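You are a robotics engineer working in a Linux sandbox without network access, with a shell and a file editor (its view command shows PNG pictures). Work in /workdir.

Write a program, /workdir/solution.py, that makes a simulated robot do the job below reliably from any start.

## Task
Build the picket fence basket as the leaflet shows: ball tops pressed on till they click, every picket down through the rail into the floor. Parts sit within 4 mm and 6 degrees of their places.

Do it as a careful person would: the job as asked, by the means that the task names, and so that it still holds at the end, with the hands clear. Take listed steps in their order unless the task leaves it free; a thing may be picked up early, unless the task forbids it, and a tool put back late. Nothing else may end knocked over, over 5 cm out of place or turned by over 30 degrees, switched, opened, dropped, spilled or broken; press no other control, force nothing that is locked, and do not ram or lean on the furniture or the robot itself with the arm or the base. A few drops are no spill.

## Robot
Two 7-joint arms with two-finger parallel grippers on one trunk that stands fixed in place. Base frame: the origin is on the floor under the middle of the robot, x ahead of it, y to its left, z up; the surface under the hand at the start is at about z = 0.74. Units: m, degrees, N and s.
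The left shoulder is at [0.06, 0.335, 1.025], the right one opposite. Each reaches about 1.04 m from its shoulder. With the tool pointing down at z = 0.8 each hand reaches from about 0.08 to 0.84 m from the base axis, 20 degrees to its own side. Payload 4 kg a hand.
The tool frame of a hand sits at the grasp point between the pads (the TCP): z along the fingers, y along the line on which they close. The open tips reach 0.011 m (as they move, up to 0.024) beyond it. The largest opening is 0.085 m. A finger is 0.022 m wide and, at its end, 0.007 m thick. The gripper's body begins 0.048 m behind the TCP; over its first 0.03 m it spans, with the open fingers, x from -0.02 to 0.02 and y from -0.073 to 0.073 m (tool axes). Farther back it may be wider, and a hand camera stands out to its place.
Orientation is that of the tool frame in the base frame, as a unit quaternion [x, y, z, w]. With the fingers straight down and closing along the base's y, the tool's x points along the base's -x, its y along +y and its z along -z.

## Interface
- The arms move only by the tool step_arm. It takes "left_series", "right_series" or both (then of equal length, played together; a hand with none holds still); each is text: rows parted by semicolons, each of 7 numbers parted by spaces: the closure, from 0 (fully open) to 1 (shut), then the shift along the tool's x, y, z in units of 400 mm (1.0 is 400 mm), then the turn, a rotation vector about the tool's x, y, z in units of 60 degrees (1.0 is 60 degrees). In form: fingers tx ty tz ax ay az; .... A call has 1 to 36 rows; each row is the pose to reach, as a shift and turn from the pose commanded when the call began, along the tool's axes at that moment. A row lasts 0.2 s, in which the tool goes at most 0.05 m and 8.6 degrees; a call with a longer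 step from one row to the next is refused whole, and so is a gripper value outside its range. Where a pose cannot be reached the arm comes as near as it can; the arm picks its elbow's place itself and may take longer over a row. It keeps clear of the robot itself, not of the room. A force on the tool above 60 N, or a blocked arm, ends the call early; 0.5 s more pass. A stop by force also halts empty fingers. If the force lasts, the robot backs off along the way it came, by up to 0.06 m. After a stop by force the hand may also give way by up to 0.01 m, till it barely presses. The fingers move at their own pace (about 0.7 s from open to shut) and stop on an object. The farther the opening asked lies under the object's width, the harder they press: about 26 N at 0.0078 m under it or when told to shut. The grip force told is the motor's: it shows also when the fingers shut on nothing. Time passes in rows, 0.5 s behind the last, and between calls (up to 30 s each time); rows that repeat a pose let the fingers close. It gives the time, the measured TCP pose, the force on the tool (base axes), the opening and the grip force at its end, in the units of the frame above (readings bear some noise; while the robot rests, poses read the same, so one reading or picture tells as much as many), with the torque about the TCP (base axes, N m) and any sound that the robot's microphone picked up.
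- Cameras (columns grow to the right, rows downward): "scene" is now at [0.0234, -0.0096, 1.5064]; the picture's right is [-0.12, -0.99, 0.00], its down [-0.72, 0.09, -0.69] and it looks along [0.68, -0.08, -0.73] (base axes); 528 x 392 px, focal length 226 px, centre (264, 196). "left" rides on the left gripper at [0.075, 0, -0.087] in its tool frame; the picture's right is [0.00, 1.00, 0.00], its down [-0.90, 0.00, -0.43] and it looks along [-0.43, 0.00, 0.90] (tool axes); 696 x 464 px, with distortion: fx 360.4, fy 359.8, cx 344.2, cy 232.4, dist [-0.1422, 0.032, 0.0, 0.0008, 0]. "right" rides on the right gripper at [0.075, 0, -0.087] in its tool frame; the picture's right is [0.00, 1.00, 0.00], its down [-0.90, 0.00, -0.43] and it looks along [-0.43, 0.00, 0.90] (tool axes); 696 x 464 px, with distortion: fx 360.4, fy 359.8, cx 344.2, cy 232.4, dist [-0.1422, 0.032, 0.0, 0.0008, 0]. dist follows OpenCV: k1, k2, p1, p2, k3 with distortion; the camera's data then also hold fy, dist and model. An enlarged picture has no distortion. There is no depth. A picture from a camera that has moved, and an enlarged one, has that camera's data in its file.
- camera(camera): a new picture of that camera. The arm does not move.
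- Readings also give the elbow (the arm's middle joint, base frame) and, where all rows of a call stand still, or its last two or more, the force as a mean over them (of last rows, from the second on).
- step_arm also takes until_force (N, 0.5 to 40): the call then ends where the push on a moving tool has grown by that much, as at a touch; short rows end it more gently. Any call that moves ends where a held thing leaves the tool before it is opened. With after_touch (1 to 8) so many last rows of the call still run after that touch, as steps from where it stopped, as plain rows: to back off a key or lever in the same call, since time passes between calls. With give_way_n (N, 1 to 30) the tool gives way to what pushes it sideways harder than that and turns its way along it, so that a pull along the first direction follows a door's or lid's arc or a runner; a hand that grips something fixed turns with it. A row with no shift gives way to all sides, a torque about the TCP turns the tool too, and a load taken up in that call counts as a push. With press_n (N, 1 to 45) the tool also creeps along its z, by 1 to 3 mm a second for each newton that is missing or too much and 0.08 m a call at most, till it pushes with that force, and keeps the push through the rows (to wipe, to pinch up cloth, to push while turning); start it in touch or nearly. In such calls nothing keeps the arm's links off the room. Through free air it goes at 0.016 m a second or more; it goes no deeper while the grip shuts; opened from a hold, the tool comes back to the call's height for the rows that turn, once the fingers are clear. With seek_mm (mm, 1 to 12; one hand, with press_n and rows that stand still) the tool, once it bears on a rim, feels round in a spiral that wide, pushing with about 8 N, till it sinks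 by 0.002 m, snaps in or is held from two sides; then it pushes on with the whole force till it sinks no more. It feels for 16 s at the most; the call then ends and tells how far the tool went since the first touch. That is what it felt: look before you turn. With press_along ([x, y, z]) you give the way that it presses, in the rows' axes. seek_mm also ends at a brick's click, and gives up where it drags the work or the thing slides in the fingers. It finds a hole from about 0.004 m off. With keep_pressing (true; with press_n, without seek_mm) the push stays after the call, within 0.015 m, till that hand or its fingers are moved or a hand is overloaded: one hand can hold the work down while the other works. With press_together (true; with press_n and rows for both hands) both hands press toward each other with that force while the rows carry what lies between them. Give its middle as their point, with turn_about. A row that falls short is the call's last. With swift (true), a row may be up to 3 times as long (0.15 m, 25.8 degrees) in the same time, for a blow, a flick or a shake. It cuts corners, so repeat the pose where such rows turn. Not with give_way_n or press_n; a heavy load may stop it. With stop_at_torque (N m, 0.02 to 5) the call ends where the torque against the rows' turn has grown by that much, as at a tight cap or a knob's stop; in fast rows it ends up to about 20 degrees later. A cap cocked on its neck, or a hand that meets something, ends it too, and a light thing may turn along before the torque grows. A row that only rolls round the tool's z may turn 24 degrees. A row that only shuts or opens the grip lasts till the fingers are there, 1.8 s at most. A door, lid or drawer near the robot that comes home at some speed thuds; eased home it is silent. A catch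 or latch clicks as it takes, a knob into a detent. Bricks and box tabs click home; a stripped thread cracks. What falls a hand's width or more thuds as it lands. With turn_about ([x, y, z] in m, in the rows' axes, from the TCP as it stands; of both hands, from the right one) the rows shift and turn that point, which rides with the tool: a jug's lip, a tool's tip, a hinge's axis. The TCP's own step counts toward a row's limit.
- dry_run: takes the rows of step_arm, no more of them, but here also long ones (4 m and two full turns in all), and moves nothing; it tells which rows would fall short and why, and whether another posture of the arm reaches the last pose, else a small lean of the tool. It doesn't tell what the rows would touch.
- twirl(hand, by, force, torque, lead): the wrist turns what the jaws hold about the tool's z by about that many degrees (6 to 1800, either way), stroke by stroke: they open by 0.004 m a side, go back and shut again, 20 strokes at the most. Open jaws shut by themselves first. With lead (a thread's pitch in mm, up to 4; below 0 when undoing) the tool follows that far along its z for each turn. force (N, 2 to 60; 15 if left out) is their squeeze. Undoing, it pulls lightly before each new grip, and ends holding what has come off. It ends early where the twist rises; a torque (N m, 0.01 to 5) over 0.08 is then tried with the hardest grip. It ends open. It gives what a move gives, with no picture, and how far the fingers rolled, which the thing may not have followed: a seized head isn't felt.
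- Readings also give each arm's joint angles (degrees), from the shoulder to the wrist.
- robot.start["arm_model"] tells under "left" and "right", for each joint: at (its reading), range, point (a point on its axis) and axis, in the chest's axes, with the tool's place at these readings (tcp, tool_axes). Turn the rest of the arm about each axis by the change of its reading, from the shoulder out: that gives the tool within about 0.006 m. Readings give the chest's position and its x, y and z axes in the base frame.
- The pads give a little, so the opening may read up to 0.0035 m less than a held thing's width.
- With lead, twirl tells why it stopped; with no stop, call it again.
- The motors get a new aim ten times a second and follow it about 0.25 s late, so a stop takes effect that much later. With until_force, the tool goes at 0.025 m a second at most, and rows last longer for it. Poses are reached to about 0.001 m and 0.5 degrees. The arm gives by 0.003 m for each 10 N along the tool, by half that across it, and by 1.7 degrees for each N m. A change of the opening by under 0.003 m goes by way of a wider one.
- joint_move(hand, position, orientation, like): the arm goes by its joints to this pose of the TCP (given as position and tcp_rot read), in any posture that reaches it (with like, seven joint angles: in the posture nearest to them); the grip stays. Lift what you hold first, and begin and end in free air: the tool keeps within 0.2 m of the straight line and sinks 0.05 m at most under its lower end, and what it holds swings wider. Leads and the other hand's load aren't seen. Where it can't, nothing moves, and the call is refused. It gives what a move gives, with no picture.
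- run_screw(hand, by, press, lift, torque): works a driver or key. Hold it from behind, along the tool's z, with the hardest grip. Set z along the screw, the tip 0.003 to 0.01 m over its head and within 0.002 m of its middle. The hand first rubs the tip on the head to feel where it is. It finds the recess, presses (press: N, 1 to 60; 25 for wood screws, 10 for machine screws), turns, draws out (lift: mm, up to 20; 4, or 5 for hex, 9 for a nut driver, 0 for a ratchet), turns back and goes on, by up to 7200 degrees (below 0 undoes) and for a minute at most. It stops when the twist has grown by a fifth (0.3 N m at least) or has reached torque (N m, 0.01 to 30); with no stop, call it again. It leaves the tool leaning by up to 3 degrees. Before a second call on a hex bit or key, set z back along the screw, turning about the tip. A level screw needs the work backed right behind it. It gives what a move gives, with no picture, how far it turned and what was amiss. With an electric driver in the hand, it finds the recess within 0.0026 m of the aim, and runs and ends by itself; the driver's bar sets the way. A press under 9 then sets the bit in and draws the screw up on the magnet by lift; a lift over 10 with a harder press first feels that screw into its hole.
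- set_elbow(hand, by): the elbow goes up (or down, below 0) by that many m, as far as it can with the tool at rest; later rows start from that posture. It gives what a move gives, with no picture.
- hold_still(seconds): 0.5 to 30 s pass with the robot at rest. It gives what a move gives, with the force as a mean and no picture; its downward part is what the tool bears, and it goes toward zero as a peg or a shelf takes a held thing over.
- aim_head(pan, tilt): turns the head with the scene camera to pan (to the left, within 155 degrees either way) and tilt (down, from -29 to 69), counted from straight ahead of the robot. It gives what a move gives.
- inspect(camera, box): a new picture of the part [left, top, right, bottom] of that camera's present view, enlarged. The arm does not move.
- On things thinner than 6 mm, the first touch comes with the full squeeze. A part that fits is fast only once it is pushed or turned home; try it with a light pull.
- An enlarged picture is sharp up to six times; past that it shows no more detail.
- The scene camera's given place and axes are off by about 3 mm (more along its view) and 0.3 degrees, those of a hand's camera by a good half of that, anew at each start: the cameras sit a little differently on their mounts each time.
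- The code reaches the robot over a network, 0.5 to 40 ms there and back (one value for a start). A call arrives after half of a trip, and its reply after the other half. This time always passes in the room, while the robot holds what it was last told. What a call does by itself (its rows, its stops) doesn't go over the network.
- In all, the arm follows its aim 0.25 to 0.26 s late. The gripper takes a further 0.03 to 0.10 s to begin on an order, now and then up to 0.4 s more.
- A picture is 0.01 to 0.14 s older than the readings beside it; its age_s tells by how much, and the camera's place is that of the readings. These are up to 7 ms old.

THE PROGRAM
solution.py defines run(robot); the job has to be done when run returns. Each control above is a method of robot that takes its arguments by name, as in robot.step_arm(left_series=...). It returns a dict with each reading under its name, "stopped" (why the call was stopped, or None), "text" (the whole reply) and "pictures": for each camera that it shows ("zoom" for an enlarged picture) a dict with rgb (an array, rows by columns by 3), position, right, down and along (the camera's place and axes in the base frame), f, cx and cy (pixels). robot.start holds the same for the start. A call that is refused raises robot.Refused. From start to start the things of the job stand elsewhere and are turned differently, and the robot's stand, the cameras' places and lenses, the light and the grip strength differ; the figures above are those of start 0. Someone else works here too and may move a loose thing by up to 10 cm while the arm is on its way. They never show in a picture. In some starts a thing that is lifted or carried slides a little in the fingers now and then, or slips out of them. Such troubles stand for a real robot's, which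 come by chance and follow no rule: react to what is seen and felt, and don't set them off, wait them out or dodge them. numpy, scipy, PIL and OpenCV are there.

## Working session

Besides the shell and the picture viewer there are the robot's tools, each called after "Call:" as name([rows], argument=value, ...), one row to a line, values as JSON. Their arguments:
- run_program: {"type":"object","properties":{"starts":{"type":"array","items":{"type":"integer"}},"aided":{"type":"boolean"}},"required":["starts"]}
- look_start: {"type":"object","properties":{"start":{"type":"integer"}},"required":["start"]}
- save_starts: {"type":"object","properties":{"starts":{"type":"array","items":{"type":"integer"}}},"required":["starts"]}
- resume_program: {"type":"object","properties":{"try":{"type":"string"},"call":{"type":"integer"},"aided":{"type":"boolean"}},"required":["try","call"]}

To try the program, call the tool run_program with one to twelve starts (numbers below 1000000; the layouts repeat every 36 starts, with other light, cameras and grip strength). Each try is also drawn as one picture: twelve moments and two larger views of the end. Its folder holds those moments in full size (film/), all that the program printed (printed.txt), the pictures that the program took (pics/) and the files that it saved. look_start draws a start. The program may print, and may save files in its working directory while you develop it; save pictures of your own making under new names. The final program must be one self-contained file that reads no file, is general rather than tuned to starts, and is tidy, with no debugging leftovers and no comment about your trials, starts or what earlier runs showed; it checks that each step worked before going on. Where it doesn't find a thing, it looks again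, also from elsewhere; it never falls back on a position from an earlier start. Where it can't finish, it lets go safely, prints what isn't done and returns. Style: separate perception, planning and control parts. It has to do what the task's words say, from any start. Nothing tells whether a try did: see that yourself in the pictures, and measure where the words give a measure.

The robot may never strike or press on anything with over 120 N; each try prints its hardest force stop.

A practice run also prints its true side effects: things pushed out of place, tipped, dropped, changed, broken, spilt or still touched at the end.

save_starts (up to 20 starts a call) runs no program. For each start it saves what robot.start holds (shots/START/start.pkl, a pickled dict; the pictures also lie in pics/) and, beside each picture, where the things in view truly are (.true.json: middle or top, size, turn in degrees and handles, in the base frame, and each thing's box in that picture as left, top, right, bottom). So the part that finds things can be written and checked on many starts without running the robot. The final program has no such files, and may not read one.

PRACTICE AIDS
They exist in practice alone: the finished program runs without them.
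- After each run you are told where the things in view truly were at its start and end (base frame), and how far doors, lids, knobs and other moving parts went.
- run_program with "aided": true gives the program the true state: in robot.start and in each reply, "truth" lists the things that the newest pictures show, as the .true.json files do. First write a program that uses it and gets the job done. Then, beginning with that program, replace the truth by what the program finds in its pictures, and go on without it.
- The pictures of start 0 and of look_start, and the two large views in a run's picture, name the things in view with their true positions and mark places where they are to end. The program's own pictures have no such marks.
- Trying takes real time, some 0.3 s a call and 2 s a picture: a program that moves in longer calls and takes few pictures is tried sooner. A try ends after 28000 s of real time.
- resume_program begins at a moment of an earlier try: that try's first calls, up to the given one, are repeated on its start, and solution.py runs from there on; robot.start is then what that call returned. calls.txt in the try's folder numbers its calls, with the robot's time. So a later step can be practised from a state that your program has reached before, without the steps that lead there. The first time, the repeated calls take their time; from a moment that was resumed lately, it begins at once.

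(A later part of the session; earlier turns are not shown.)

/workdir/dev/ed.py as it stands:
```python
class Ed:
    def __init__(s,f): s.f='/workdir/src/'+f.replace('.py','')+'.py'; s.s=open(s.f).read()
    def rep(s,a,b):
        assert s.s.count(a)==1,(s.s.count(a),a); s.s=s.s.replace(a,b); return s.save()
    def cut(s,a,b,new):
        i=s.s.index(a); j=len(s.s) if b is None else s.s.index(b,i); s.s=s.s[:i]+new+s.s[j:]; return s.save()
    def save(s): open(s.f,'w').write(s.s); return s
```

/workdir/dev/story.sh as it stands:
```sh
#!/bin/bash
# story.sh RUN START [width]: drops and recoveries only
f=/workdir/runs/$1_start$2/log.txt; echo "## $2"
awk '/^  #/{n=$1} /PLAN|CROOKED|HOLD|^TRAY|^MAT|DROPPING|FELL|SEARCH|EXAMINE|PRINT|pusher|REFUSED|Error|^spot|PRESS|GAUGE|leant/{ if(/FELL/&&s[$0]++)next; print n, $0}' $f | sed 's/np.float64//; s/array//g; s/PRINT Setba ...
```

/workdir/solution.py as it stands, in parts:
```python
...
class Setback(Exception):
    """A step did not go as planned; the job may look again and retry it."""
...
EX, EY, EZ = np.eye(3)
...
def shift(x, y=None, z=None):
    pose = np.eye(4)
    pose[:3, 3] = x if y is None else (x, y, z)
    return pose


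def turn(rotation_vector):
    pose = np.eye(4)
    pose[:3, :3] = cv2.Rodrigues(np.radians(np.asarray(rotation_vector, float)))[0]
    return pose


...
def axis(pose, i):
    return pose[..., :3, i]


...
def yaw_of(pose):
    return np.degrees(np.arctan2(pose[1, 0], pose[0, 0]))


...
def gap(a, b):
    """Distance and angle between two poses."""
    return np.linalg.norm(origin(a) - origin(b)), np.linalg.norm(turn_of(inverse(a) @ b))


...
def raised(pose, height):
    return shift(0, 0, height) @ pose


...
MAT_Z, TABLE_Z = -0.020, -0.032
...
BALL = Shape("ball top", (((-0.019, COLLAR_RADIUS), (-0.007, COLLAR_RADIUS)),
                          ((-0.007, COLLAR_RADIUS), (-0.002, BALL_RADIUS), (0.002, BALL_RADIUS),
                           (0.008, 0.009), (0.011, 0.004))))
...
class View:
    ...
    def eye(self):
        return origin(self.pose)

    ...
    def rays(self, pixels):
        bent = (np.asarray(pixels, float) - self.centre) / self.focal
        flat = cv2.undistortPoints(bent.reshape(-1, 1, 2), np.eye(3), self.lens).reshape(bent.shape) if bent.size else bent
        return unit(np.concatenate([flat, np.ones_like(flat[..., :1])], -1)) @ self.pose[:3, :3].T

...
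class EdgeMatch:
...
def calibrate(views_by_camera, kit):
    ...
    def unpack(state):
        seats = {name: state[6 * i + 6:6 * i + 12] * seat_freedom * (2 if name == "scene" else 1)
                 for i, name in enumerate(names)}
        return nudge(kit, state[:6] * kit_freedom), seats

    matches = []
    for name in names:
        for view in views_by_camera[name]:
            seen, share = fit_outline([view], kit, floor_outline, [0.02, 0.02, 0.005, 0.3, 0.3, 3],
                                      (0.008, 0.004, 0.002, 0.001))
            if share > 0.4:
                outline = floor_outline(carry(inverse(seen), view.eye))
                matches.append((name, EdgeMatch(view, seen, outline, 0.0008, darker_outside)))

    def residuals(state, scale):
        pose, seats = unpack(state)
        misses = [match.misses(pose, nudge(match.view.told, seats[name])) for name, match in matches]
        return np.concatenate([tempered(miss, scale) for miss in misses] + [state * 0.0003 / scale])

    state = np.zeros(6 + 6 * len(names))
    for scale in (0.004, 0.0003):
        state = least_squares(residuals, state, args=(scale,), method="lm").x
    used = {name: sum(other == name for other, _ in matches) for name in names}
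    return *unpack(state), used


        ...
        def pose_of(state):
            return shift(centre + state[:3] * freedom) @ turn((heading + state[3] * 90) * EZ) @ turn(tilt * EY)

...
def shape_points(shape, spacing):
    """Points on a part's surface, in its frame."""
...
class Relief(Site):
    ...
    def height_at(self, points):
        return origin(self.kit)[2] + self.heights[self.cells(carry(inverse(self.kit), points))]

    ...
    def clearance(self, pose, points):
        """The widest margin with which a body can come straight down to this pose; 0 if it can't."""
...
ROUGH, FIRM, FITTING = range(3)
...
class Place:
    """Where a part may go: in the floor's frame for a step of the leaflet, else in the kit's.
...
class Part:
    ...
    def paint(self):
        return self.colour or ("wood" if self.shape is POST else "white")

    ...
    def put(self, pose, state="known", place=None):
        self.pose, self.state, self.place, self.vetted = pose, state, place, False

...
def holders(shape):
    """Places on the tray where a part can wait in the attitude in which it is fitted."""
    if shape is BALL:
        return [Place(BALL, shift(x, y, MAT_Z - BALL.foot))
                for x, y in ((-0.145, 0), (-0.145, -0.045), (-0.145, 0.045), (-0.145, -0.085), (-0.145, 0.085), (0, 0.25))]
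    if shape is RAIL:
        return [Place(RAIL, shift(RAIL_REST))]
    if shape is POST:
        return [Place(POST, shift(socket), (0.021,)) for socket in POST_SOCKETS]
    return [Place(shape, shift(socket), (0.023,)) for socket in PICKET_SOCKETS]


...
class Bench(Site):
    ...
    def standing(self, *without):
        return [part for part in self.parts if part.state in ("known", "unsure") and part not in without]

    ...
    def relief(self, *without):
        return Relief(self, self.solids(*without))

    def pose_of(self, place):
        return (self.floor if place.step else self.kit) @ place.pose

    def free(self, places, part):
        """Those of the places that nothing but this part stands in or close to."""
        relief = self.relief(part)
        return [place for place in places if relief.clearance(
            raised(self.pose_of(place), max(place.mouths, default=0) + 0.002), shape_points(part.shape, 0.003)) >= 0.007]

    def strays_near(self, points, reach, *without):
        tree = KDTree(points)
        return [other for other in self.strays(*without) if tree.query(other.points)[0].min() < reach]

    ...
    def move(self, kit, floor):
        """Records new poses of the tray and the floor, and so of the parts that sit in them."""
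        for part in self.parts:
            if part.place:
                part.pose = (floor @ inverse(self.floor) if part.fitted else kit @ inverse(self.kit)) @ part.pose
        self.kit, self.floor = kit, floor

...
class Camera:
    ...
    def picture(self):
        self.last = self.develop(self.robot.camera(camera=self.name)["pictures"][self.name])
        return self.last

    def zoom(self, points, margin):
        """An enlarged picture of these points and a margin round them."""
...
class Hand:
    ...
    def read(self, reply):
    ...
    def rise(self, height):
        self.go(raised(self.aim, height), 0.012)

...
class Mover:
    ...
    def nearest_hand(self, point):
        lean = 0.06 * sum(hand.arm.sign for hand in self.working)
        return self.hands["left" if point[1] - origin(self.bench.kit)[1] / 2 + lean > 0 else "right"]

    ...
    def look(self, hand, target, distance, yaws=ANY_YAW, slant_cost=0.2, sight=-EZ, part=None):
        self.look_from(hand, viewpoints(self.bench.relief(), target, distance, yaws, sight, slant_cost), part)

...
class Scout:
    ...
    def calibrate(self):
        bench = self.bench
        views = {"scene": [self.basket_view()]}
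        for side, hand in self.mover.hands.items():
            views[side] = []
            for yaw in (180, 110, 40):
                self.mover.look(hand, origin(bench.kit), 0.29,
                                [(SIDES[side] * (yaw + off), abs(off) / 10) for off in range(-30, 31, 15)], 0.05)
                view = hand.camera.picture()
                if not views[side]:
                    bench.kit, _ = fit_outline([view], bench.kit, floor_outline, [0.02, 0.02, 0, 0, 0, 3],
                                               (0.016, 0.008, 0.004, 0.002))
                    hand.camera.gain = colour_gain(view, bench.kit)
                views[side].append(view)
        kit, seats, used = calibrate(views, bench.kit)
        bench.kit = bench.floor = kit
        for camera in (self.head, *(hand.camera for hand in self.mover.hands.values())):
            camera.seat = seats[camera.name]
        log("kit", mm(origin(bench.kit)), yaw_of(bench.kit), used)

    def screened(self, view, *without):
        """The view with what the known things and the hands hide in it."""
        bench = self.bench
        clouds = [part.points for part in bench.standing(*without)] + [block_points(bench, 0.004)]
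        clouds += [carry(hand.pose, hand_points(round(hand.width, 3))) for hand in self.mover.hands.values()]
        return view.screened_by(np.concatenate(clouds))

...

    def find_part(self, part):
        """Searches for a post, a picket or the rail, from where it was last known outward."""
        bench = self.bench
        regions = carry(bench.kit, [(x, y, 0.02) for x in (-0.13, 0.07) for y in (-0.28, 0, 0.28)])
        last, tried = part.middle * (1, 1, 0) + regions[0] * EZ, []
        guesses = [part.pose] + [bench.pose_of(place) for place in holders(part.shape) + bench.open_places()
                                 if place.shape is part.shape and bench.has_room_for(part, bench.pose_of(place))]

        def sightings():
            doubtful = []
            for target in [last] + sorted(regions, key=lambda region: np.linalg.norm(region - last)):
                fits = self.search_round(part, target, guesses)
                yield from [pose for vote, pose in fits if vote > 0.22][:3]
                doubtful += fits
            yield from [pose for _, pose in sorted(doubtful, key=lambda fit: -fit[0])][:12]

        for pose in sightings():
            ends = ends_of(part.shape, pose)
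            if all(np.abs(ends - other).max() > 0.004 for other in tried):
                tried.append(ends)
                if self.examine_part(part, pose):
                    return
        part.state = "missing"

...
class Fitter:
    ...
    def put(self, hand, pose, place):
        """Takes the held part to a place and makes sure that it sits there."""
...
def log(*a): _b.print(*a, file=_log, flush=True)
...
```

```bash
cd /workdir; for s in 48 49 50 51 52 53; do dev/story.sh 020 $s 100 | grep -v 'TRAY \[ *-\?0\.[0-3]\? \+-\?0\.[0-3]\? '; done; grep -h "^LIFT" runs/020*/log.txt | awk '{print $NF}' | sort -n | uniq -c | awk '{printf "%s:%s ",$2,$1}'; grep -c FLIPPED runs/020*/log.txt | tr '\n' ' '
```

```text
## 48
#46 PLAN ball top 14.7 right -> [-145. -85.] step 0 tilt 0; 3.2+8.3 lean 22 60
#62 spot [-145. -85. -1.] (([-145.9, -84.5, -1. ]), (0.0))
#62 PLAN post 1.0 left -> [ 64. -88.] step 2 tilt 0; 0.0+0.0 lean 0 0
#84 CROOKED post 16.2 0 True
#109 GAUGE 15.2
#117 PLAN post 1.0 left -> [-64. 88.] step 2 tilt 0; 0.0+0.0 lean 0 0
#127 PLAN rail 0.2 left -> [0. 0.] step 3 tilt 0; 0.0+0.0 lean 0 0
#201 CROOKED white 10.8 5.723702039264159 False
#227 GAUGE 10.2
#265 !! the white doesn't go in.
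#271 HOLD white [ 0. 15.8 3. ] [ 7.3567 -0. -0. ] 0.9444444444444444
#278 PLAN white 4.6 right -> [-21. 88.] step 5 tilt 0; 0.4+2.1 lean 15 15
#291 PLAN white 2.7 right -> [64. 0.] step 5 tilt 0; 0.4+2.2 lean 15 15
#330 CROOKED pink 15.1 4.583992817671064 False
#354 GAUGE 15.0
#392 !! the pink doesn't go in.
#400 HOLD pink [ 0. 19.6 -11.6] [ 7.7525 -0. 0. ] 0.7261904761904762
#407 PLAN pink 5.1 right -> [64. 43.] step 6 tilt 0; 0.8+3.1 lean 22 22
#420 PLAN pink 2.2 right -> [ 64. -43.] step 6 tilt 0; 0.4+1.7 lean 15 15
## 49
#198 CROOKED white 18.9 0 True
#209 !! the white slid in the fingers.
#212 PLAN white 2.3 right -> [64. 0.] step 5 tilt 0; 0.0+1.2 lean 0 0
#229 PRESS white -0.7
#230 PLAN white 2.2 right -> [ 21. -88.] step 5 tilt 0; 0.4+1.3 lean 8 8
#230 CROOKED white 12.6 0 True
#241 !! the white slid in the fingers.
#244 PLAN white 3.2 right -> [ 21. -88.] step 5 tilt 0; 0.4+1.3 lean 8 8
#261 PRESS white -0.5
#262 PLAN white 2.3 right -> [-21. -88.] step 5 tilt 0; 0.3+1.2 lean 0 0
#262 CROOKED white 19.5 -3.7913648872496113 False
#286 GAUGE 19.2
#324 !! the white doesn't go in.
#327 !! an arm was stopped on its way.
#337 FELL white [ 52.9 -426.2 -20.4] 90 -30.0 [0.74, 0.764]
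#337 SEARCH white [('0.54', 49, -425, -18, 89), ('0.54', 49, -425, -18, 89), ('0.54', 49, -424, -19,
#346 EXAMINE white [ 51.9 -423.5 -20.2] tilt 90.0 slant -0.97 share 0.56 paint 1.00
#346 PLAN white 7.3 right HANDOVER -> [-21. -88.] step 5 tilt 0; 3.1+1.3 lean 20 8
#366 PLAN pink 2.7 right -> [64. 43.] step 6 tilt 0; 0.1+1.6 lean 8 8
#416 !! the pink slipped out of the fingers.
#426 FELL pink [ -67.4 -213.8 5.6] 90 -90.0 [0.776, 0.781]
#426 SEARCH pink [('0.65', -67, -214, 7, 91), ('0.64', -67, -214, 7, 91), ('0.63', -65, -214, 7, 90)
#434 EXAMINE pink [ -66.5 -213.9 5.5] tilt 89.8 slant -0.00 share 0.80 paint 1.00
#434 PLAN pink 6.6 right HANDOVER -> [-64. -43.] step 6 tilt 0; 2.3+1.2 lean 15 0
#454 PLAN red heart 1.2 right -> [-64. 0.] step 6 tilt 0; 0.0+0.0 lean 0 0
## 50
#49 PLAN ball top 5.0 left -> [-145. 45.] step 0 tilt 0; 0.7+0.4 lean 15 15
#61 PLAN post 0.0 left -> [ 64. -88.] step 2 tilt 0; 0.0+0.0 lean 0 0
#159 CROOKED white 15.2 5.669017508282032 False
#184 GAUGE 14.8
#222 !! the white doesn't go in.
#227 HOLD white [ 0. 15.3 3.1] [ 7.4391 -0. 0. ] 0.975
#234 PLAN white 2.9 right -> [21. 88.] step 5 tilt 0; 0.1+1.3 lean 0 0
#247 PLAN white 1.9 right -> [-21. 88.] step 5 tilt 0; 0.2+1.2 lean 0 0
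#313 CROOKED pink 18.4 -2.731325816007068 False
#337 GAUGE 20.2
#375 !! the pink doesn't go in.
#380 HOLD pink [ 0. -6.8 -0.7] [-2.593 0. 0. ] 0.8554216867469879
#387 PLAN pink 2.2 right -> [ 64. -43.] step 6 tilt 0; 0.0+1.2 lean 0 0
#401 PLAN pink 1.4 right -> [-64. 43.] step 6 tilt 0; 0.0+1.2 lean 0 0
#401 CROOKED pink 16.3 -11.602698936772484 False
#425 GAUGE 17.1
#463 !! the pink doesn't go in.
#466 TRAY [0.1 0.4 0. ] 0.02
#468 HOLD pink [ 0. -22.9 0.2] [-9.8268 0. -0. ] 0.926829268292683
#475 TRAY [0.1 0.4 0. ] -0.01
#475 PLAN pink 2.3 right -> [-64. 43.] step 6 tilt 0; 0.0+1.2 lean 0 0
#489 PLAN pink 1.5 right -> [-64. -43.] step 6 tilt 0; 0.0+1.2 lean 0 0
## 51
#50 PLAN ball top 24.5 PUSH right [ -0.3 -190. 0. ] with pink lean 16
#59 pusher early 2.3 True
#74 spot [ -14.7 -353.9 -1. ] (([ -14.1, -347.9, -1. ]), (0.0))
#74 PLAN post 1.2 left -> [ 64. -88.] step 2 tilt 0; 0.1+0.1 lean 8 8
#169 !! the ball top slipped out of the fingers.
#172 TRAY [ 0.4 -0.1 0. ] 0.09
#180 spot [ -14.6 -245.4 -8. ] (([ -8.8, -247.2, -8. ]), (81.6))
#180 PLAN ball top 5.3 right -> [-64. -88.] step 4 tilt 0; 2.5+2.8 lean 0 0
#191 PLAN ball top 22.3 PUSH right [ -0.2 -120. 0. ] with pink lean 16
#200 pusher early 0.3 True
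#210 TRAY [ 0.4 -0.1 0. ] 0.09
#214 spot [ -8.8 -367.2 -8. ] (([ -40.6, -347.4, -8. ]), (81.6))
#214 PLAN ball top 14.6 right -> [-155. -50.] step 0 tilt 82; 1.7+0.8 lean 0 0
#221 !! the ball top slipped out of the fingers.
#224 TRAY [ 0.4 -0.1 0. ] 0.09
#230 spot [ -89.4 -227.8 -8. ] (([ -86. , -224.4, -8. ]), (81.6))
#230 PLAN ball top 23.2 PUSH right [ -0.2 -110. 0. ] with pink lean 16
#240 pusher early 0.3 True
#250 TRAY [ 0.4 -0.1 0. ] 0.09
#254 spot [ -86. -334.4 -8. ] (([ -71.9, -329.9, -8. ]), (81.6))
#254 PLAN ball top 20.9 right -> [-155. 50.] step 0 tilt 82; 6.5+2.8 lean 0 0
#269 spot [-155. 50. -8.] (([-154.4, 50.6, -8. ]), (81.6))
#269 PLAN ball top 13.6 right -> [-64. 88.] step 4 tilt 0; 7.1+5.1 lean 44 38
#281 PLAN white 1.7 right -> [21. 88.] step 5 tilt 0; 0.0+1.2 lean 0 0
#281 CROOKED white 13.0 -4.035021324582198 False
#306 GAUGE 13.5
#343 !! the white doesn't go in.
#346 TRAY [ 0.5 -0. 0. ] 0.09
#348 HOLD white [ 0. -8.5 0.4] [-4.1732 0. 0. ] 0.8987341772151899
#355 TRAY [ 0.5 -0. 0. ] 0.09
#355 PLAN white 2.7 right -> [21. 88.] step 5 tilt 0; 0.0+1.2 lean 0 0
#369 PLAN white 1.7 right -> [-21. 88.] step 5 tilt 0; 0.0+1.2 lean 0 0
#369 CROOKED white 11.8 6.418657006869212 False
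#393 GAUGE 11.5
#431 !! the white doesn't go in.
#434 TRAY [ 0.5 -0. 0. ] 0.08
#436 HOLD white [ 0. 14.9 1.8] [ 6.1683 -0. -0. ] 1.0
#443 TRAY [0.5 0. 0. ] 0.08
#443 PLAN white 2.7 right -> [-21. 88.] step 5 tilt 0; 0.0+1.2 lean 0 0
#456 PLAN white 1.3 right -> [64. 0.] step 5 tilt 0; 0.0+1.2 lean 0 0
#456 CROOKED white 11.2 8.82541129049089 False
#480 GAUGE 11.2
#518 !! the white doesn't go in.
#521 TRAY [ 0.5 -0. 0. ] 0.08
#523 MAT [-0.3 0.3 0. ] 0.02 1.00
#525 HOLD white [ 0. 18.6 1.3] [ 8.5045 -0. -0. ] 0.9367088607594937
#532 PLAN white 2.3 right -> [64. 0.] step 5 tilt 0; 0.0+1.2 lean 0 0
#545 PLAN white 2.1 right -> [ 21. -88.] step 5 tilt 0; 0.3+1.2 lean 0 0
## 52
#48 PLAN ball top 5.0 left -> [-145. -45.] step 0 tilt 0; 0.7+0.4 lean 15 15
#60 PLAN post 0.0 left -> [ 64. -88.] step 2 tilt 0; 0.0+0.0 lean 0 0
#154 !! the ball top is no longer where it was.
#159 spot [-133. 132.6 -1. ] None
#166 spot [-122.4 44.2 -8. ] (([-125. , 44.1, -1. ]), (0.0))
#166 PLAN ball top 0.5 left -> [-64. 88.] step 4 tilt 0; 0.1+0.4 lean 8 8
#177 PLAN white 3.5 right -> [21. 88.] step 5 tilt 0; 0.1+1.4 lean 8 8
#191 CROOKED white 12.8 0 True
#201 !! the white slid in the fingers.
#204 PLAN white 3.2 right -> [-21. 88.] step 5 tilt 0; 0.3+1.4 lean 0 0
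#218 PLAN white 1.3 right -> [64. 0.] step 5 tilt 0; 0.0+1.2 lean 0 0
#224 !! the white slipped out of the fingers.
#226 !! an arm was stopped on its way.
#228 !! an arm was stopped on its way.
#239 FELL white [-144. -279.6 50.3] 3 -90.0 [0.752, 0.892]
#239 SEARCH white [('0.38', -143, -280, 49, 4), ('0.38', -144, -279, 57, 4), ('0.37', -143, -280, 53
#248 EXAMINE white [-143.6 -279.8 48.4] tilt 3.3 slant -0.00 share 0.87 paint 1.00
#248 PLAN white 1.3 right -> [64. 0.] step 5 tilt 0; 0.0+1.2 lean 0 0
#263 PLAN white 2.2 right -> [ 21. -88.] step 5 tilt 0; 0.4+1.3 lean 8 8
#277 CROOKED white 16.6 8.783670093455504 False
#301 GAUGE 18.7
#339 !! the white doesn't go in.
#344 HOLD white [ 0. 23.3 5.3] [10.7838 -0. -0. ] 0.9493670886075949
#351 PLAN white 3.0 right -> [-21. -88.] step 5 tilt 0; 0.0+1.2 lean 0 0
#364 PLAN pink 1.7 right -> [64. 43.] step 6 tilt 0; 0.1+1.5 lean 8 8
#377 CROOKED pink 19.5 13.292999897707658 False
#412 PRESS pink -15.2
#413 !! the pink is not home.
#416 TRAY [-0.5 -1. 0. ] -0.09
#418 MAT [-0.3 -0.3 0. ] 0.03 0.99
#425 FELL pink [ 55.4 -119.1 -17.7] 90 97.0 [0.752, 0.757]
#425 EXAMINE pink [ 62.4 -43.9 55.6] tilt 1.1 slant -0.00 share 0.54 paint 0.00
#433 SEARCH pink [('0.43', 55, -119, -13, 91), ('0.42', 53, -120, -13, 89), ('0.42', 55, -119, -17, 
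#441 EXAMINE pink [ 55.5 -119.7 -18.3] tilt 90.8 slant -0.01 share 0.79 paint 1.00
#441 PLAN pink 27.6 PUSH right [49.6 6.2 0. ] with pink picket lean 16
#450 pusher early -0.4 True
#467 FELL pink [ 101.4 -114.2 -17.7] 90 97.0 [0.752, 0.757]
#467 EXAMINE pink [ 101.4 -114.4 -18.3] tilt 90.7 slant -0.01 share 0.78 paint 1.00
#467 PLAN pink 12.2 right HANDOVER -> [ 64. -43.] step 6 tilt 0; 7.4+1.3 lean 15 8
#489 PLAN pink 2.4 right -> [-64. 43.] step 6 tilt 0; 0.0+1.2 lean 0 0
## 53
#46 PLAN ball top 21.9 PUSH right [-13.2 -99.1 0. ] with pink lean 16
#46 CROOKED pink 12.6 0 True
#56 !! the pink slid in the fingers.
#59 PLAN ball top 21.9 PUSH right [-13.2 -99.1 0. ] with pink lean 16
#59 CROOKED pink 9.5 2.537059158449115 False
#68 pusher early 9.0 True
#89 GAUGE 10.6
#127 !! the pink doesn't go in.
#132 HOLD pink [-0. 5.3 0.9] [ 2.3703 -0. -0. ] 0.948051948051948
#143 spot [ -11.4 -362.9 -1. ] (([ -11.2, -359.7, -1. ]), (0.0))
#143 PLAN ball top 7.0 right -> [-145. -45.] step 0 tilt 0; 4.0+0.0 lean 0 0
#154 PLAN post 1.0 left -> [ 64. -88.] step 2 tilt 0; 0.0+0.0 lean 0 0
#165 PLAN post 0.0 left -> [64. 88.] step 2 tilt 0; 0.0+0.0 lean 0 0
#269 CROOKED white 16.9 0 True
#280 !! the white slid in the fingers.
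#283 PLAN white 3.3 right -> [-21. 88.] step 5 tilt 0; 0.3+1.4 lean 0 0
#296 PLAN white 1.3 right -> [64. 0.] step 5 tilt 0; 0.0+1.2 lean 0 0
-4.0:6 -3.5:2 -3.0:1 -2.5:3 -2.0:2 -1.5:1 -1.0:1 -0.5:5 0.0:12 0.5:18 1.0:16 1.5:4 2.0:2 2.5:1 13.0:2 14.0:1 17.5:1 19.5:1 runs/020_start48/log.txt:1 runs/020_start49/log.txt:1 runs/020_start50/log.txt:1 runs/020_start51/log.txt:1 runs/020_start52/log.txt:1 runs/020_start53/log.txt:1 
```

```bash
cd /workdir && cat dev/calls.sh; awk '/^  #218 /,/^  #231 /' runs/020_start52/log.txt | cut -c1-330; echo; awk '/^  #324 /,/^  #329 /' runs/020_start49/log.txt | cut -c1-300; echo;  awk '/^  #404 /,/^  #413 /' runs/020_start52/log.txt | cut -c1-200; echo; awk '/^  #411 /,/^  #417 /' runs/020_start49/log.txt | cut -c1-260
```

```text
#!/bin/bash
# calls.sh RUN START FROM TO
awk -v a=$3 -v b=$4 '/^  #/{n=substr($1,2)+0} n>=a&&n<=b' /workdir/runs/$1_start$2/log.txt | sed -E "s/ [0-9]+s\/[0-9]+s//; s/ T \[[^]]*\]//; s/ q \[[^]]*\]//; s/\{'until_force': ([0-9]+)\}/u\1/; s/ +/ /g; s/\((right|left) hand\)//; s/fence //; s/ base \[[^]]*\]//" | cut -c1-${5:-130}
  #218 534s/761s r s4 [479.4 118.2 929.1] F [-0.6, 1.2, 0.3] T [-0.01, -0.01, 0.01] w22.1 q [ 37  49 -23  56  18  78 -57]  
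PLAN white picket 1.3 right -> [64.  0.] step 5 tilt 0; 0.0+1.2 lean 0 0 g [  0.    0.  110.5] way 0
  #219 540s/768s r s21 [ 358.4 -250.3  934.7] F [0.2, -0.4, 0.0] T [0.01, -0.01, -0.02] w22.1 q [-35  18 -61 119  19  54  54]  
  #220 542s/770s r s8 [ 359.6 -250.4  898.8] F [-0.2, -0.2, 0.9] T [0.01, 0.03, -0.01] w22.1 q [-29  22 -56 122  25  48  48] {'until_force': 5} 
  #221 543s/771s r s5 [ 359.3 -249.9  887.1] F [0.2, 0.5, 1.0] T [0.0, -0.03, 0.01] w22.1 q [-28  23 -54 123  26  46  46] {'until_force': 5} 
  #222 544s/772s r s1 [ 360.9 -249.9  885.8] F [0.1, -0.7, 1.7] T [-0.02, -0.01, 0.0] w22.1 q [-27  24 -54 123  27  46  46] {'until_force': 5} 
  #223 545s/774s r s1 [ 360.9 -249.9  885.9] F [-0.5, 0.3, 0.2] T [0.02, -0.03, 0.02] w4.8 q [-27  24 -54 123  27  46  46]  
  #224 546s/777s r s3 [ 361.8 -250.3  916.2] F [1.0, -0.6, -0.6] T [-0.03, 0.03, -0.02] w0.0 q [-32  20 -58 120  22  51  51]  
        TRUE fence picket [ 0.7  0.3 30. ] base [  0.3   0.7 -30. ] tilt 2 yaw -90.0 model 0.1 179.9
PRINT Setback: the white picket slipped out of the fingers.
  #225 547s/778s r s1 [ 361.8 -250.   915.9] F [-0.7, 0.0, 0.4] T [0.01, -0.01, 0.02] w0.0 q [-31  20 -58 120  22  51  51] {'until_force': 15} stopped in row 1 (right hand): the held thing left the tool; the commanded pose is now the measured one
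  #226 549s/782s r s24 [ 371.7 -252.1  915.1] F [-3.1, 0.3, 6.2] T [0.0, 0.12, 0.01] w0.3 q [-31  20 -57 120  22  50  50]  stops so far: 1, the hardest at 79 N | stopped in row 4 (right hand): the force on the tool passed its limit at 79 N (the readings are from after the stop); the commanded pose is now the me
PRINT Setback: an arm was stopped on its way.
  #227 550s/784s r s1 [ 370.6 -252.4  915.3] F [-1.6, 0.5, 4.6] T [0.02, 0.02, -0.02] w0.0 q [-32  20 -57 120  22  50  50] {'until_force': 15} stops so far: 1, the hardest at 79 N
  #228 551s/789s r s23 [ 376.8 -255.2  915.9] F [-2.2, 0.9, 3.3] T [0.01, -0.08, -0.03] w0.3 q [-32  20 -56 119  22  50  49]  stops so far: 2, the hardest at 79 N | stopped in row 4 (right hand): the force on the tool passed its limit at 67 N (the readings are from after the stop); the commanded pose is now the me
PRINT Setback: an arm was stopped on its way.
  #229 552s/790s r s1 [ 377.  -255.7  915. ] F [0.6, 0.7, 0.1] T [0.01, 0.04, -0.01] w0.0 q [-32  20 -56 120  22  49  49] {'until_force': 15} stops so far: 2, the hardest at 79 N
  #230 558s/796s r s24 [ 457.3 -448.8 1079.8] F [0.0, 0.1, -0.4] T [0.01, -0.02, 0.01] w0.0 q [-46  18 -41  83  12  83  45]  stops so far: 2, the hardest at 79 N
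  #231 inspect {'camera': 'scene', 'box': [209, 170, 297, 235]}

  #324 668s/999s r s1 [ 480.4  -56.2 1019.8] F [0.7, 0.2, 0.6] T [0.02, -0.02, -0.02] w4.7 q [ 20  29 -22  75  11  78 -41]  
        TRUE fence picket [3.6 0.2 0.1] base [ 3.6 -0.2 -0.1] tilt 4 yaw -179.0 model 0.3 90.6
PRINT Setback: the white picket doesn't go in.
  #325 672s/1005s r s17 [ 480.5  -56.7 1101.4] F [0.7, 0.5, 0.3] T [0.0, -0.02, 0.0] w4.7 q [ 21  28 -22  62  10  92 -40] {'until_force': 15} 
        TRUE fence picket [ 3.5 -0.3 -0.3] base [3.5 0.3 0.3] tilt 4 yaw -179.0 model 0.3 90.6
  #326 677s/1014s r s24 [ 459.9 -446.5 1080.5] F [0.4, 0.3, 0.0] T [0.02, 0.06, -0.02] w0.3 q [-33  16 -22  83   6  83  51]  heard: thud
        TRUE fence picket [151.9 -56.1 175.2] base [  80.1  141.3 -174.8] tilt 0 yaw -90.0 model 0.2 130.0
  #327 678s/1015s r s4 [ 459.8 -446.4 1080.4] F [0.1, 0.9, 0.0] T [-0.04, -0.03, -0.01] w0.3 q [-33  16 -22  83   6  83  51]  stopped in row 1 (right hand): the held thing left the tool; the commanded pose is now the measured one
PRINT Setback: an arm was stopped on its way.
  #328 679s/1016s r s1 [ 459.8 -446.4 1080.4] F [0.8, -0.3, -0.4] T [0.0, 0.03, 0.01] w0.3 q [-33  16 -22  83   6  83  51] {'until_force': 15} 
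  #329 680s/1018s r s4 [ 459.8 -446.4 1080.4] F [-0.1, 0.0, -0.1] T [0.02, 0.0, 0.01] w0.3 q [-33  16 -22  83   6  83  51]  

  #404 862s/1388s r s4 [564.6 -13.5 989.6] F [-0.5, -1.0, 1.5] T [-0.1, 0.12, -0.01] w5.1 q [ 14  50 -48  53  34  89  40] {'until_force': 6} stops so far: 2, the hardest at 79 N
        TRUE fence picket [-34.4  -2.5   7.2] base [ -2.5 -34.4  -7.1] tilt 34 yaw -88.0 model 0.1 180.0
  #405 865s/1403s r s16 [562.8 -11.9 912.7] F [-2.5, 1.6, 3.4] T [-0.14, 0.04, -0.07] w5.1 q [ 12  53 -47  62  37  78  36] {'until_force': 6} stops so far: 2, the hardest at 79 N
        TRUE fence picket [42.3  7.1 22. ] base [  7.1  42.2 -22.2] tilt 5 yaw -90.0 model 0.3 -180.0
  #406 868s/1414s r s14 [563.5 -11.9 895.8] F [-1.1, 0.2, 2.1] T [0.0, 0.0, -0.08] w5.1 q [ 12  54 -47  64  37  76  35] {'until_force': 6} stops so far: 2, the hardest at 79 N | stopped in row 13 (rig
        TRUE fence picket [40.8  6.4  5.4] base [ 6.4 40.8 -5.3] tilt 6 yaw -90.0 model 0.1 180.0
PECK [0. 0. 0.] short 5.6
PUT pink picket 6 5.6 5.6 0
  #407 870s/1418s r s1 [563.4 -12.7 895.3] F [0.5, 0.4, -0.1] T [0.01, -0.04, 0.02] w22.1 q [ 12  54 -47  64  37  76  35]  stops so far: 2, the hardest at 79 N
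  #408 871s/1420s r s4 [563.5 -13.5 935.9] F [0.2, -0.2, -0.9] T [-0.02, 0.0, 0.01] w22.1 q [ 13  52 -47  60  36  81  37]  stops so far: 2, the hardest at 79 N
  #409 873s/1422s r s5 [563.5 -14.1 948.9] F [0.0, 0.7, 0.3] T [0.0, -0.02, 0.0] w22.1 q [ 13  51 -48  59  35  83  38]  stops so far: 2, the hardest at 79 N
  #410 874s/1423s r s1 [563.5 -14.1 948.8] F [0.4, 0.0, 0.1] T [-0.01, 0.0, 0.0] w0.1 q [ 13  51 -48  59  35  83  38]  stops so far: 2, the hardest at 79 N
  #411 876s/1426s r s9 [564.5 -13.2 923.2] F [0.3, -0.7, 0.0] T [0.01, 0.0, -0.01] w0.1 q [ 13  52 -47  62  36  79  37] {'until_force': 6} stops so far: 2, the hardest at 79 N
  #412 878s/1428s r s10 [565.  -13.4 904.5] F [-0.1, 0.3, 0.8] T [-0.02, -0.03, 0.04] w0.1 q [ 12  53 -46  63  36  77  36] {'until_force': 6} stops so far: 2, the hardest at 79 N
PRESS pink picket -15.2
  #413 879s/1429s r s2 [564.4 -13.4 924.8] F [0.4, 0.3, 0.2] T [-0.01, 0.03, 0.04] w0.1 q [ 13  52 -46  62  35  79  37]  stops so far: 2, the hardest at 79 N

  #411 880s/1330s r s8 [ 541.6 -304.2  897.8] F [-0.1, 0.1, 0.6] T [0.01, 0.02, 0.0] w21.9 q [-23  39 -42  91  29  61  63] {'until_force': 5} 
  #412 882s/1331s r s5 [ 541.9 -304.2  886.4] F [0.2, 0.3, -0.3] T [0.02, 0.0, 0.03] w21.9 q [-22  40 -41  92  29  60  63] {'until_force': 5} 
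  #413 882s/1334s r s1 [ 541.6 -304.3  886.5] F [-1.0, -0.1, 0.3] T [-0.03, 0.09, -0.03] w4.9 q [-22  40 -41  92  29  60  63]  
  #414 884s/1337s r s3 [ 542.  -304.5  916.6] F [0.9, 0.0, 0.0] T [-0.01, 0.03, 0.01] w5.4 q [-23  37 -43  90  27  64  64]  
        TRUE fence picket [-1.  -0.2  0.5] base [-0.2 -1.  -0.5] tilt 0 yaw -90.0 model 0.2 -179.5
  #415 camera {'camera': 'right'}
LIFT pink picket 0.0
  #416 887s/1344s r s18 [ 473.5 -120.8  999.3] F [-0.3, 1.1, 2.0] T [-0.08, -0.13, 0.05] w0.1 q [ -2  30 -46  85  22  74  44]  stopped in row 12 (right hand): the held thing left the tool; the commanded pose is now the measured one
        TRUE fence picket [ 64.    5.8 109.3] base [   5.4   64.2 -109.2] tilt 0 yaw -180.0 model 0.1 -179.5
PRINT Setback: the pink picket slipped out of the fingers.
  #417 888s/1345s r s1 [ 473.8 -121.5  998.4] F [0.2, -0.1, 0.1] T [0.02, -0.01, -0.05] w0.1 q [ -2  30 -46  85  22  74  44] {'until_force': 15} 
```

```bash
cd /workdir && dev/calls.sh 020 49 214 229 110; grep -h "^SLIDE" runs/018*/log.txt | grep -v xx | awk '{print $2}' | sort | uniq -c
```

```text
 #214 r s8 [ 360.3 -249.4 899.5] F [-0.2, -0.3, 0.3] w22.2 u5 
 #215 r s5 [ 360.2 -250.6 887. ] F [0.3, 0.4, 0.0] w22.2 u5 
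 #216 r s1 [ 360.5 -250.7 886.9] F [-0.2, -0.2, 0.4] w5.0 
 #217 r s3 [ 360.7 -249.9 916.9] F [1.1, 0.2, 1.1] w5.0 
 TRUE picket [0.3 0.4 0.4] tilt 0 yaw -90.0 model 0.3 -179.6
 #218 camera {'camera': 'right'}
LIFT white picket 2.0
 #219 r s19 [ 563.6 31.3 1027.8] F [0.2, -0.4, -0.5] w5.0 
 TRUE picket [ 1.1 -0.5 4.3] tilt 0 yaw -90.0 model 0.3 -179.6
 #220 r s6 [ 562.7 30.9 1000.9] F [0.4, -0.5, -0.4] w5.0 u6 
 TRUE picket [ 0.5 -0.6 4.4] tilt 0 yaw -90.0 model 0.3 -179.7
 #221 r s6 [561.8 30.9 990.5] F [0.0, 0.5, -0.3] w5.0 u6 
 TRUE picket [0.5 0.3 4. ] tilt 0 yaw -90.0 model 0.3 -179.6
 #222 r s16 [562.4 31.1 910.5] F [-0.4, -0.1, -0.7] w5.0 u6 
 TRUE picket [ 0.3 -0.3 4. ] tilt 0 yaw -90.0 model 0.3 -179.7
 #223 r s14 [562.7 31. 894.6] F [1.1, -0.5, 0.9] w5.0 u6 stopped in row 13 : TOUCH
 TRUE picket [0.6 0.4 4.1] tilt 1 yaw -90.0 model 0.1 -179.7
PECK [0. 0. 0.] short 3.7
PUT white picket 5 3.7 3.7 0
 #224 r s1 [561.7 31.1 894.6] F [0.3, 0.2, 0.3] w22.0 
 #225 r s4 [562.1 31.3 935.1] F [0.3, -0.1, -0.3] w22.0 
 #226 r s5 [562.2 31.6 950.4] F [1.0, -0.2, -0.8] w22.0 
 #227 r s1 [562.2 31.5 950.5] F [-0.1, 0.1, -0.2] w0.2 
 #228 r s9 [562.6 30.5 925.1] F [-0.9, 0.2, -0.4] w0.2 u6 
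 #229 r s10 [562.9 31.6 919.7] F [-0.5, -0.4, 0.5] w0.2 u6 stopped in row 6 : TOUCH
PRESS white picket -0.7
    109 heart
    282 picket
      4 rail
```

```bash
cd /workdir/dev && cat > /tmp/e4.py <<'E'
from ed import Ed
Ed('60_control').rep('''            part.put(self.pose @ self.hold, "lost")
''','''            part.put(self.pose @ self.hold, "lost")
            if "left the tool" not in self.report:
                self.rise(0.001)  # The robot's own stop for the loss ends the next move.
''')
Ed('70_job').rep("np.clip(lift, 0, 0.15) + 0.03 * hand.holds_stick)","np.clip(lift + 0.03, 0.03, 0.18))")
E
PYTHONPATH=. python /tmp/e4.py; cat > clean.sh <<'E'
#!/bin/bash
cd /workdir; cat src/*.py | grep -v '^ *log(.*$' > solution.py; python -c "import ast;ast.parse(open('solution.py').read())" && wc -l solution.py; python dev/lint.py
E
chmod +x clean.sh; cat lint.py; ./clean.sh; python -m pyflakes --version; python -m pycodestyle --version; cat ../src/40_find.py
```

```text
import ast,builtins,glob,re,sys
src=''.join(open(f).read() for f in sorted(glob.glob('/workdir/src/*.py'))) if len(sys.argv)<2 else open(sys.argv[1]).read()
t=ast.parse(src); stored=set(dir(builtins)); loaded=set(); attrs=set(); defs=[]
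for n in ast.walk(t):
    if isinstance(n,ast.Name): (loaded if isinstance(n.ctx,ast.Load) else stored).add(n.id)
    if isinstance(n,ast.arg): stored.add(n.arg)
    if isinstance(n,(ast.FunctionDef,ast.ClassDef)): stored.add(n.name); defs.append(n.name)
    if isinstance(n,ast.alias): stored.add(n.asname or n.name)
    if isinstance(n,ast.ExceptHandler): stored.add(n.name)
    if isinstance(n,ast.Attribute): attrs.add(n.attr)
print('undefined',loaded-stored); print('unused',[d for d in stored-set(dir(builtins)) if d and d not in loaded|attrs and not d.startswith('_')])
print('long',[(i+1,len(l)) for i,l in enumerate(src.split('\n')) if len(l)>120 and 'log(' not in l])
2668 solution.py
undefined {'log', 'mm', 'describe'}
unused ['run']
long [(245, 123), (615, 123), (717, 121), (753, 126), (765, 121), (1304, 122), (1386, 125), (1498, 125), (1524, 126), (1664, 123), (1721, 121), (2040, 124), (2243, 123), (2250, 122), (2255, 126)]
def colour_gain(view, kit):
    """The factors that give the basket's floor the colour of pine in even light."""
    middle = plane_grid(np.linspace(-0.05, 0.05, 30), np.linspace(-0.07, 0.07, 30), 0)
    seen = view.sample(view.rgb, view.project(carry(kit, middle)))
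    return np.array([190, 150, 98]) / np.maximum(np.median(seen, (0, 1)), 10)


def bluer_inside(slopes):
    return -slopes[..., 2]


def leaflet_outline(_eye=None):
    ridge = carry(turn(LEAFLET_LEAN * EY), LEAFLET_HEIGHT * EZ)
    side = LEAFLET_HALF * EY
    return np.concatenate([edge_line(a, b, outward, 0.03) for a, b, outward in (
        (-side, side, -unit(ridge)), (ridge - side, ridge + side, unit(ridge)),
        (side, ridge + side, EY), (-side, ridge - side, -EY))])


def find_leaflet(view, kit):
    """The pose of the standing leaflet's lower front edge, by its white margin; None if not seen."""
    outline = leaflet_outline()[::2]
    feet = carry(kit, plane_grid(np.arange(0.1, 0.42, 0.008), np.arange(-0.4, 0.45, 0.008), TABLE_Z))
    feet, blue, best = feet.reshape(-1, 1, 3), cv2.GaussianBlur(view.log[..., 2], (0, 0), 0.7), (0.12, None)
    for yaw in range(-36, 37, 3):
        points, _, outward = np.moveaxis(carry_outline(turn((yaw + yaw_of(kit)) * EZ), outline), 1, 0)
        inner, outer = (view.sample(blue, view.project(feet + points + step * outward)) for step in (-0.009, 0.009))
        scores = np.clip(inner - outer, -0.3, 0.3).mean(1)
        if scores.max() > best[0]:
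            best = scores.max(), shift(feet[np.argmax(scores), 0]) @ turn((yaw + yaw_of(kit)) * EZ)
    if best[1] is None:
        return None
    return fit_outline([view], best[1], leaflet_outline, [0.02, 0.02, 0, 0, 0, 5], (0.015, 0.008), bluer_inside)[0]


PALE_RIM = 0.0008  # the outermost rim of a ball top mirrors its surroundings and isn't gold


def goldness(log_colours):
    return log_colours[..., 1] - log_colours[..., 2] - 0.7 * np.abs(redness(log_colours) - 0.15)


def gold_patches(view):
    gold = goldness(cv2.GaussianBlur(view.log, (0, 0), 1)) > 0.5
    contours, _ = cv2.findContours(gold.astype(np.uint8), cv2.RETR_EXTERNAL, cv2.CHAIN_APPROX_NONE)
    return [contour[:, 0] for contour in contours if len(contour) > 8]


def ball_places(view, pixel, relief):
    """Where along a pixel's ray a ball top could rest: on the mat or the floor, or high up on the frame."""
    on_mat, on_floor, on_frame = (view.on_level(pixel, origin(relief.kit)[2] + level)
                                  for level in (MAT_Z + BALL_RADIUS, BALL_RADIUS, BALL_SEAT))
    over_floor = np.all(np.abs(carry(inverse(relief.floor), [on_floor, on_frame])[:, :2]) < FLOOR_HALF, 1)
    supported = over_floor[1] and relief.height_at(on_frame) > on_frame[2] - 0.025
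    return [on_floor if over_floor[0] else on_mat] + [on_frame] * int(supported)


def spot_balls(view, relief, known):
    """Rough places of ball tops other than the known ones, each with the share of a ball that shows."""
    page = None if relief.leaflet is None else cv2.convexHull(
        view.project(carry(relief.leaflet, leaflet_outline()[:, 0])).astype(np.float32))
    for patch in gold_patches(view):
        way = view.rays(patch.mean(0))
        printed = page is not None and cv2.pointPolygonTest(page, patch.mean(0), True) > 3
        if any(np.linalg.norm(np.cross(way, other - view.eye)) < BALL_RADIUS for other in known):
            continue
        across = unit(np.cross(way, axis(view.pose, 0)))
        for place in ball_places(view, patch.mean(0), relief)[printed:]:
            rim = view.rays(patch) @ np.column_stack([across, np.cross(way, across)])
            rim = (rim * np.linalg.norm(place - view.eye) / BALL_RADIUS).astype(np.float32)
            share, radius = cv2.contourArea(rim) / np.pi, cv2.minEnclosingCircle(rim)[1]
            nearby = np.all(np.abs(carry(inverse(relief.kit), place)[:2]) < (0.36, 0.62))
            if nearby and 0.2 < share < 1.8 and 0.7 < radius < 1.6 and share > 0.35 * radius ** 2:
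                yield place, share


def ball_misses(pose, eyes, rays):
    """How far rays pass outside a ball top, which is a convex collar under a convex head."""
    way = origin(pose) - eyes
    offsets = rays * np.sum(way * rays, 1, keepdims=True) - way
    first, angles = unit(offsets)[:, None], np.radians(np.arange(-90, 91, 6))[:, None]
    normals = np.cos(angles) * first + np.sin(angles) * np.cross(rays[:, None], first)
    rise, reached = (normals @ axis(pose, 2))[..., None], np.sum(normals * offsets[:, None], -1)
    extents = [rise * heights + np.sqrt(1.000001 - rise ** 2) * radii for heights, radii in map(np.transpose, BALL.pieces)]
    return np.minimum(*(np.max(reached - extent.max(-1), 1) for extent in extents))


def ball_rim(views, near):
    """Eyes and rays along the rim of the gold patch that lies nearest to a place in each view."""
    rims = []
    for view in views:
        pixel, radius = view.project(near), BALL_RADIUS / view.pixel_size(near)
        patches = [patch for patch in gold_patches(view) if cv2.contourArea(patch) > radius ** 2]
        if patches:
            patch = min(patches, key=lambda patch: np.linalg.norm(patch.mean(0) - pixel))
            rays = view.rays(patch[np.linspace(0, len(patch) - 1, 90).astype(int)])
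            rims.append(np.stack([np.broadcast_to(view.eye, rays.shape), rays]))
    return rims


def measure_ball(views, near, height_known=False):
    """The pose of a standing or lying ball top near a place; None if none shows there."""
    rims = ball_rim(views, near)
    if not rims:
        return None
    eyes, rays = np.concatenate(rims, 1)
    middle = rims[0][1].mean(0)
    centre = eyes[0] + middle * (near[2] - eyes[0, 2]) / middle[2]
    fits, freedom = [], np.array([0.02, 0.02, 0 if height_known else 0.02])
    for tilt, heading in [(0, 0)] + [(BALL_LYING_TILT, heading) for heading in range(0, 360, 45)]:
        def pose_of(state):
            return shift(centre + state[:3] * freedom) @ turn((heading + state[3] * 90) * EZ) @ turn(tilt * EY)

        def misses(state):
            return ball_misses(pose_of(state), eyes, rays) + PALE_RIM * (1 + state[4] / 12)

        state = np.zeros(5)
        for scale in (0.003, 0.0007):
            state = least_squares(lambda trial: np.r_[tempered(misses(trial), scale), trial], state, method="lm").x
        off = np.abs(misses(state))
        fits.append((np.minimum(off, 0.003).mean() + (0.0002 if tilt else 0), np.mean(off < 0.0008), pose_of(state)))
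    _, share, pose = min(fits, key=lambda fit: fit[0])
    return pose if share > 0.5 else None


def picket_colours(views, pickets):
    """Names the colours of the ten pickets by their rank in redness."""
    face = np.array([(0, y, z) for y in (-0.005, 0, 0.005) for z in np.linspace(0.105, 0.125, 5)])
    reds = [np.median([redness(view.colours(carry(pose, face))) for view in views]) for pose in pickets]
    names = sorted((colour for colour, *_ in PICKET_PLACES), key=["white", "pink", "red"].index)
    return [names[rank] for rank in np.argsort(np.argsort(reds))]
python3.13: No module named pyflakes
python3.13: No module named pycodestyle
```

```bash
cd /workdir && cat src/*.py | awk 'length>120 && !/log\(/ {print NR": "$0}'; grep -n "log(" solution.py | head
```

```text
245:         flat = cv2.undistortPoints(bent.reshape(-1, 1, 2), np.eye(3), self.lens).reshape(bent.shape) if bent.size else bent
615:     extents = [rise * heights + np.sqrt(1.000001 - rise ** 2) * radii for heights, radii in map(np.transpose, BALL.pieces)]
717:     beyond = [[(0, shape.half_width(0.05), z), EZ, EY] for past in (0.01, 0.02, 0.03) for z in (-past, shape.top + past)]
753:             drawn = cv2.polylines(np.ones(self.paint.shape, np.uint8), list(np.rint(edges[alike]).astype(np.int32)), False, 0)
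765:         fresh, near = (np.exp(-(self.look_up(maps, pixels, ways) / reach) ** 2) for maps in (self.to_fresh, self.to_any))
1304:     for (yaw, across, past, slack, cost), z, angle, sign in itertools.product(bites, places, range(45, 136, 15), (-1, 1)):
1386:         for i in np.flatnonzero((leans < 63) & (slants < (0.8 if shape.thickness else 0.3 if grasp.grade > ROUGH else 0.1))):
1498:     armed = [(grasp, turn(lean * EY) @ turn(flip * EZ) @ grasp.tool, 4 + abs(lean + 16) / 10 + 6 * tips_easily * (lean >= 0))
1524:             if (np.max(relief.height_at(moved) - moved[:, 2], initial=0, where=relief.height_at(moved) < level + 0.05) > 0.002
1664:                 for x, y in ((-0.145, 0), (-0.145, -0.045), (-0.145, 0.045), (-0.145, -0.085), (-0.145, 0.085), (0, 0.25))]
1721:             raised(self.pose_of(place), max(place.mouths, default=0) + 0.002), shape_points(part.shape, 0.003)) >= 0.007]
2040:         return {side: (hand not in self.working) + max(-SIDES[side] * across, 0) / 0.1 for side, hand in self.hands.items()}
2243:         if pose is not None and all(gap(other.pose, pose)[0] > 0.015 for other in bench.standing() if other.shape is BALL):
2250:         views = [self.screened(self.head.zoom(target, 0.2) if close_on is None else self.head.zoom(close_on, 0.02), part)]
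2255:             views.append(self.screened(hand.camera.picture() if close_on is None else hand.camera.zoom(close_on, 0.02), part))
217:        self.log = np.log(self.rgb + 8)
665:# The ranges of log(red / green) and log(green / blue) that each paint shows, from full light to shade.
```

```bash
cd /workdir/dev && cat > /tmp/e5.py <<'E'
from ed import Ed
e=Ed('30_view')
e.rep('''        flat = cv2.undistortPoints(bent.reshape(-1, 1, 2), np.eye(3), self.lens).reshape(bent.shape) if bent.size else bent
''','''        if flat.size:
            flat = cv2.undistortPoints(flat.reshape(-1, 1, 2), np.eye(3), self.lens).reshape(flat.shape)
''').rep("        bent = (np.asarray(pixels, float) - self.centre)","        flat = (np.asarray(pixels, float) - self.centre)")
e.rep('''    used = {name: sum(other == name for other, _ in matches) for name in names}
    return *unpack(state), used
''','''    return unpack(state)
''').rep('''darker_outside)))

    def residuals(state, scale):''','''darker_outside)))
    if len(matches) < 3:
        raise Setback("the basket's floor doesn't show clearly")

    def residuals(state, scale):''')
Ed('40_find').rep("radii for heights, radii in map(np.transpose, BALL.pieces)]","radii\n               for heights, radii in map(np.transpose, BALL.pieces)]")
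e=Ed('45_search')
e.rep("EZ, EY] for past in (0.01, 0.02, 0.03)","EZ, EY]\n              for past in (0.01, 0.02, 0.03)")
e.rep("            drawn = cv2.polylines(np.ones(self.paint.shape, np.uint8), list(np.rint(edges[alike]).astype(np.int32)), False, 0)",
"            lines = list(np.rint(edges[alike]).astype(np.int32))\n            drawn = cv2.polylines(np.ones(self.paint.shape, np.uint8), lines, False, 0)")
e.rep("** 2) for maps in (self.to_fresh","** 2)\n                       for maps in (self.to_fresh")
e=Ed('55_grasp')
e.rep('''    for (yaw, across, past, slack, cost), z, angle, sign in itertools.product(bites, places, range(45, 136, 15), (-1, 1)):
''','''    for bite, z, angle, sign in itertools.product(bites, places, range(45, 136, 15), (-1, 1)):
        yaw, across, past, slack, cost = bite
''')
e.rep('''        for i in np.flatnonzero((leans < 63) & (slants < (0.8 if shape.thickness else 0.3 if grasp.grade > ROUGH else 0.1))):
''','''        steepest = 0.8 if shape.thickness else 0.3 if grasp.grade > ROUGH else 0.1
        for i in np.flatnonzero((leans < 63) & (slants < steepest)):
''')
e.rep("@ grasp.tool, 4 + abs(lean + 16)","@ grasp.tool,\n              4 + abs(lean + 16)")
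e.rep('''            if (np.max(relief.height_at(moved) - moved[:, 2], initial=0, where=relief.height_at(moved) < level + 0.05) > 0.002
''','''            heights = relief.height_at(moved)
            if (np.max(heights - moved[:, 2], initial=0, where=heights < level + 0.05) > 0.002
''')
e=Ed('58_bench')
e.rep('''        return [Place(BALL, shift(x, y, MAT_Z - BALL.foot))
                for x, y in ((-0.145, 0), (-0.145, -0.045), (-0.145, 0.045), (-0.145, -0.085), (-0.145, 0.085), (0, 0.25))]
''','''        spots = [(-0.145, y) for y in (0, -0.045, 0.045, -0.085, 0.085)] + [(0, 0.25)]
        return [Place(BALL, shift(x, y, MAT_Z - BALL.foot)) for x, y in spots]
''')
e.cut("        relief = self.relief(part)\n        return [place for place in places if relief.clearance(","    def strays_near",'''        relief, points = self.relief(part), shape_points(part.shape, 0.003)
        entries = [raised(self.pose_of(place), max(place.mouths, default=0) + 0.002) for place in places]
        return [place for place, entry in zip(places, entries) if relief.clearance(entry, points) >= 0.007]

''')
Ed('60_control').rep("/ 0.1 for side, hand in self.hands.items()}","/ 0.1\n                for side, hand in self.hands.items()}")
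e=Ed('65_scout')
e.rep('''        if pose is not None and all(gap(other.pose, pose)[0] > 0.015 for other in bench.standing() if other.shape is BALL):
''','''        others = [other.pose for other in bench.standing() if other.shape is BALL]
        if pose is not None and all(gap(other, pose)[0] > 0.015 for other in others):
''')
e.cut("        views = [self.screened(self.head.zoom(target, 0.2)","    def find_part",'''        close, hand = close_on is not None, self.mover.nearest_hand(target)
        views = [self.screened(self.head.zoom(close_on, 0.02) if close else self.head.zoom(target, 0.2), part)]
        for azimuth in (60, 180, 300):
            sight = axis(turn(azimuth * EZ) @ turn(152 * EY), 2)
            self.mover.look(hand, target, 0.34, sight=sight, part=part if close else None)
            views.append(self.screened(hand.camera.zoom(close_on, 0.02) if close else hand.camera.picture(), part))
        return views

''')
e.rep("kit, seats, used = calibrate","kit, seats = calibrate").rep("yaw_of(bench.kit), used)","yaw_of(bench.kit))")
E
PYTHONPATH=. python /tmp/e5.py; sed -i 's#python dev/lint.py#python dev/lint.py solution.py#' clean.sh; ./clean.sh
```

```text
2680 solution.py
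undefined set()
unused ['run']
long []
```

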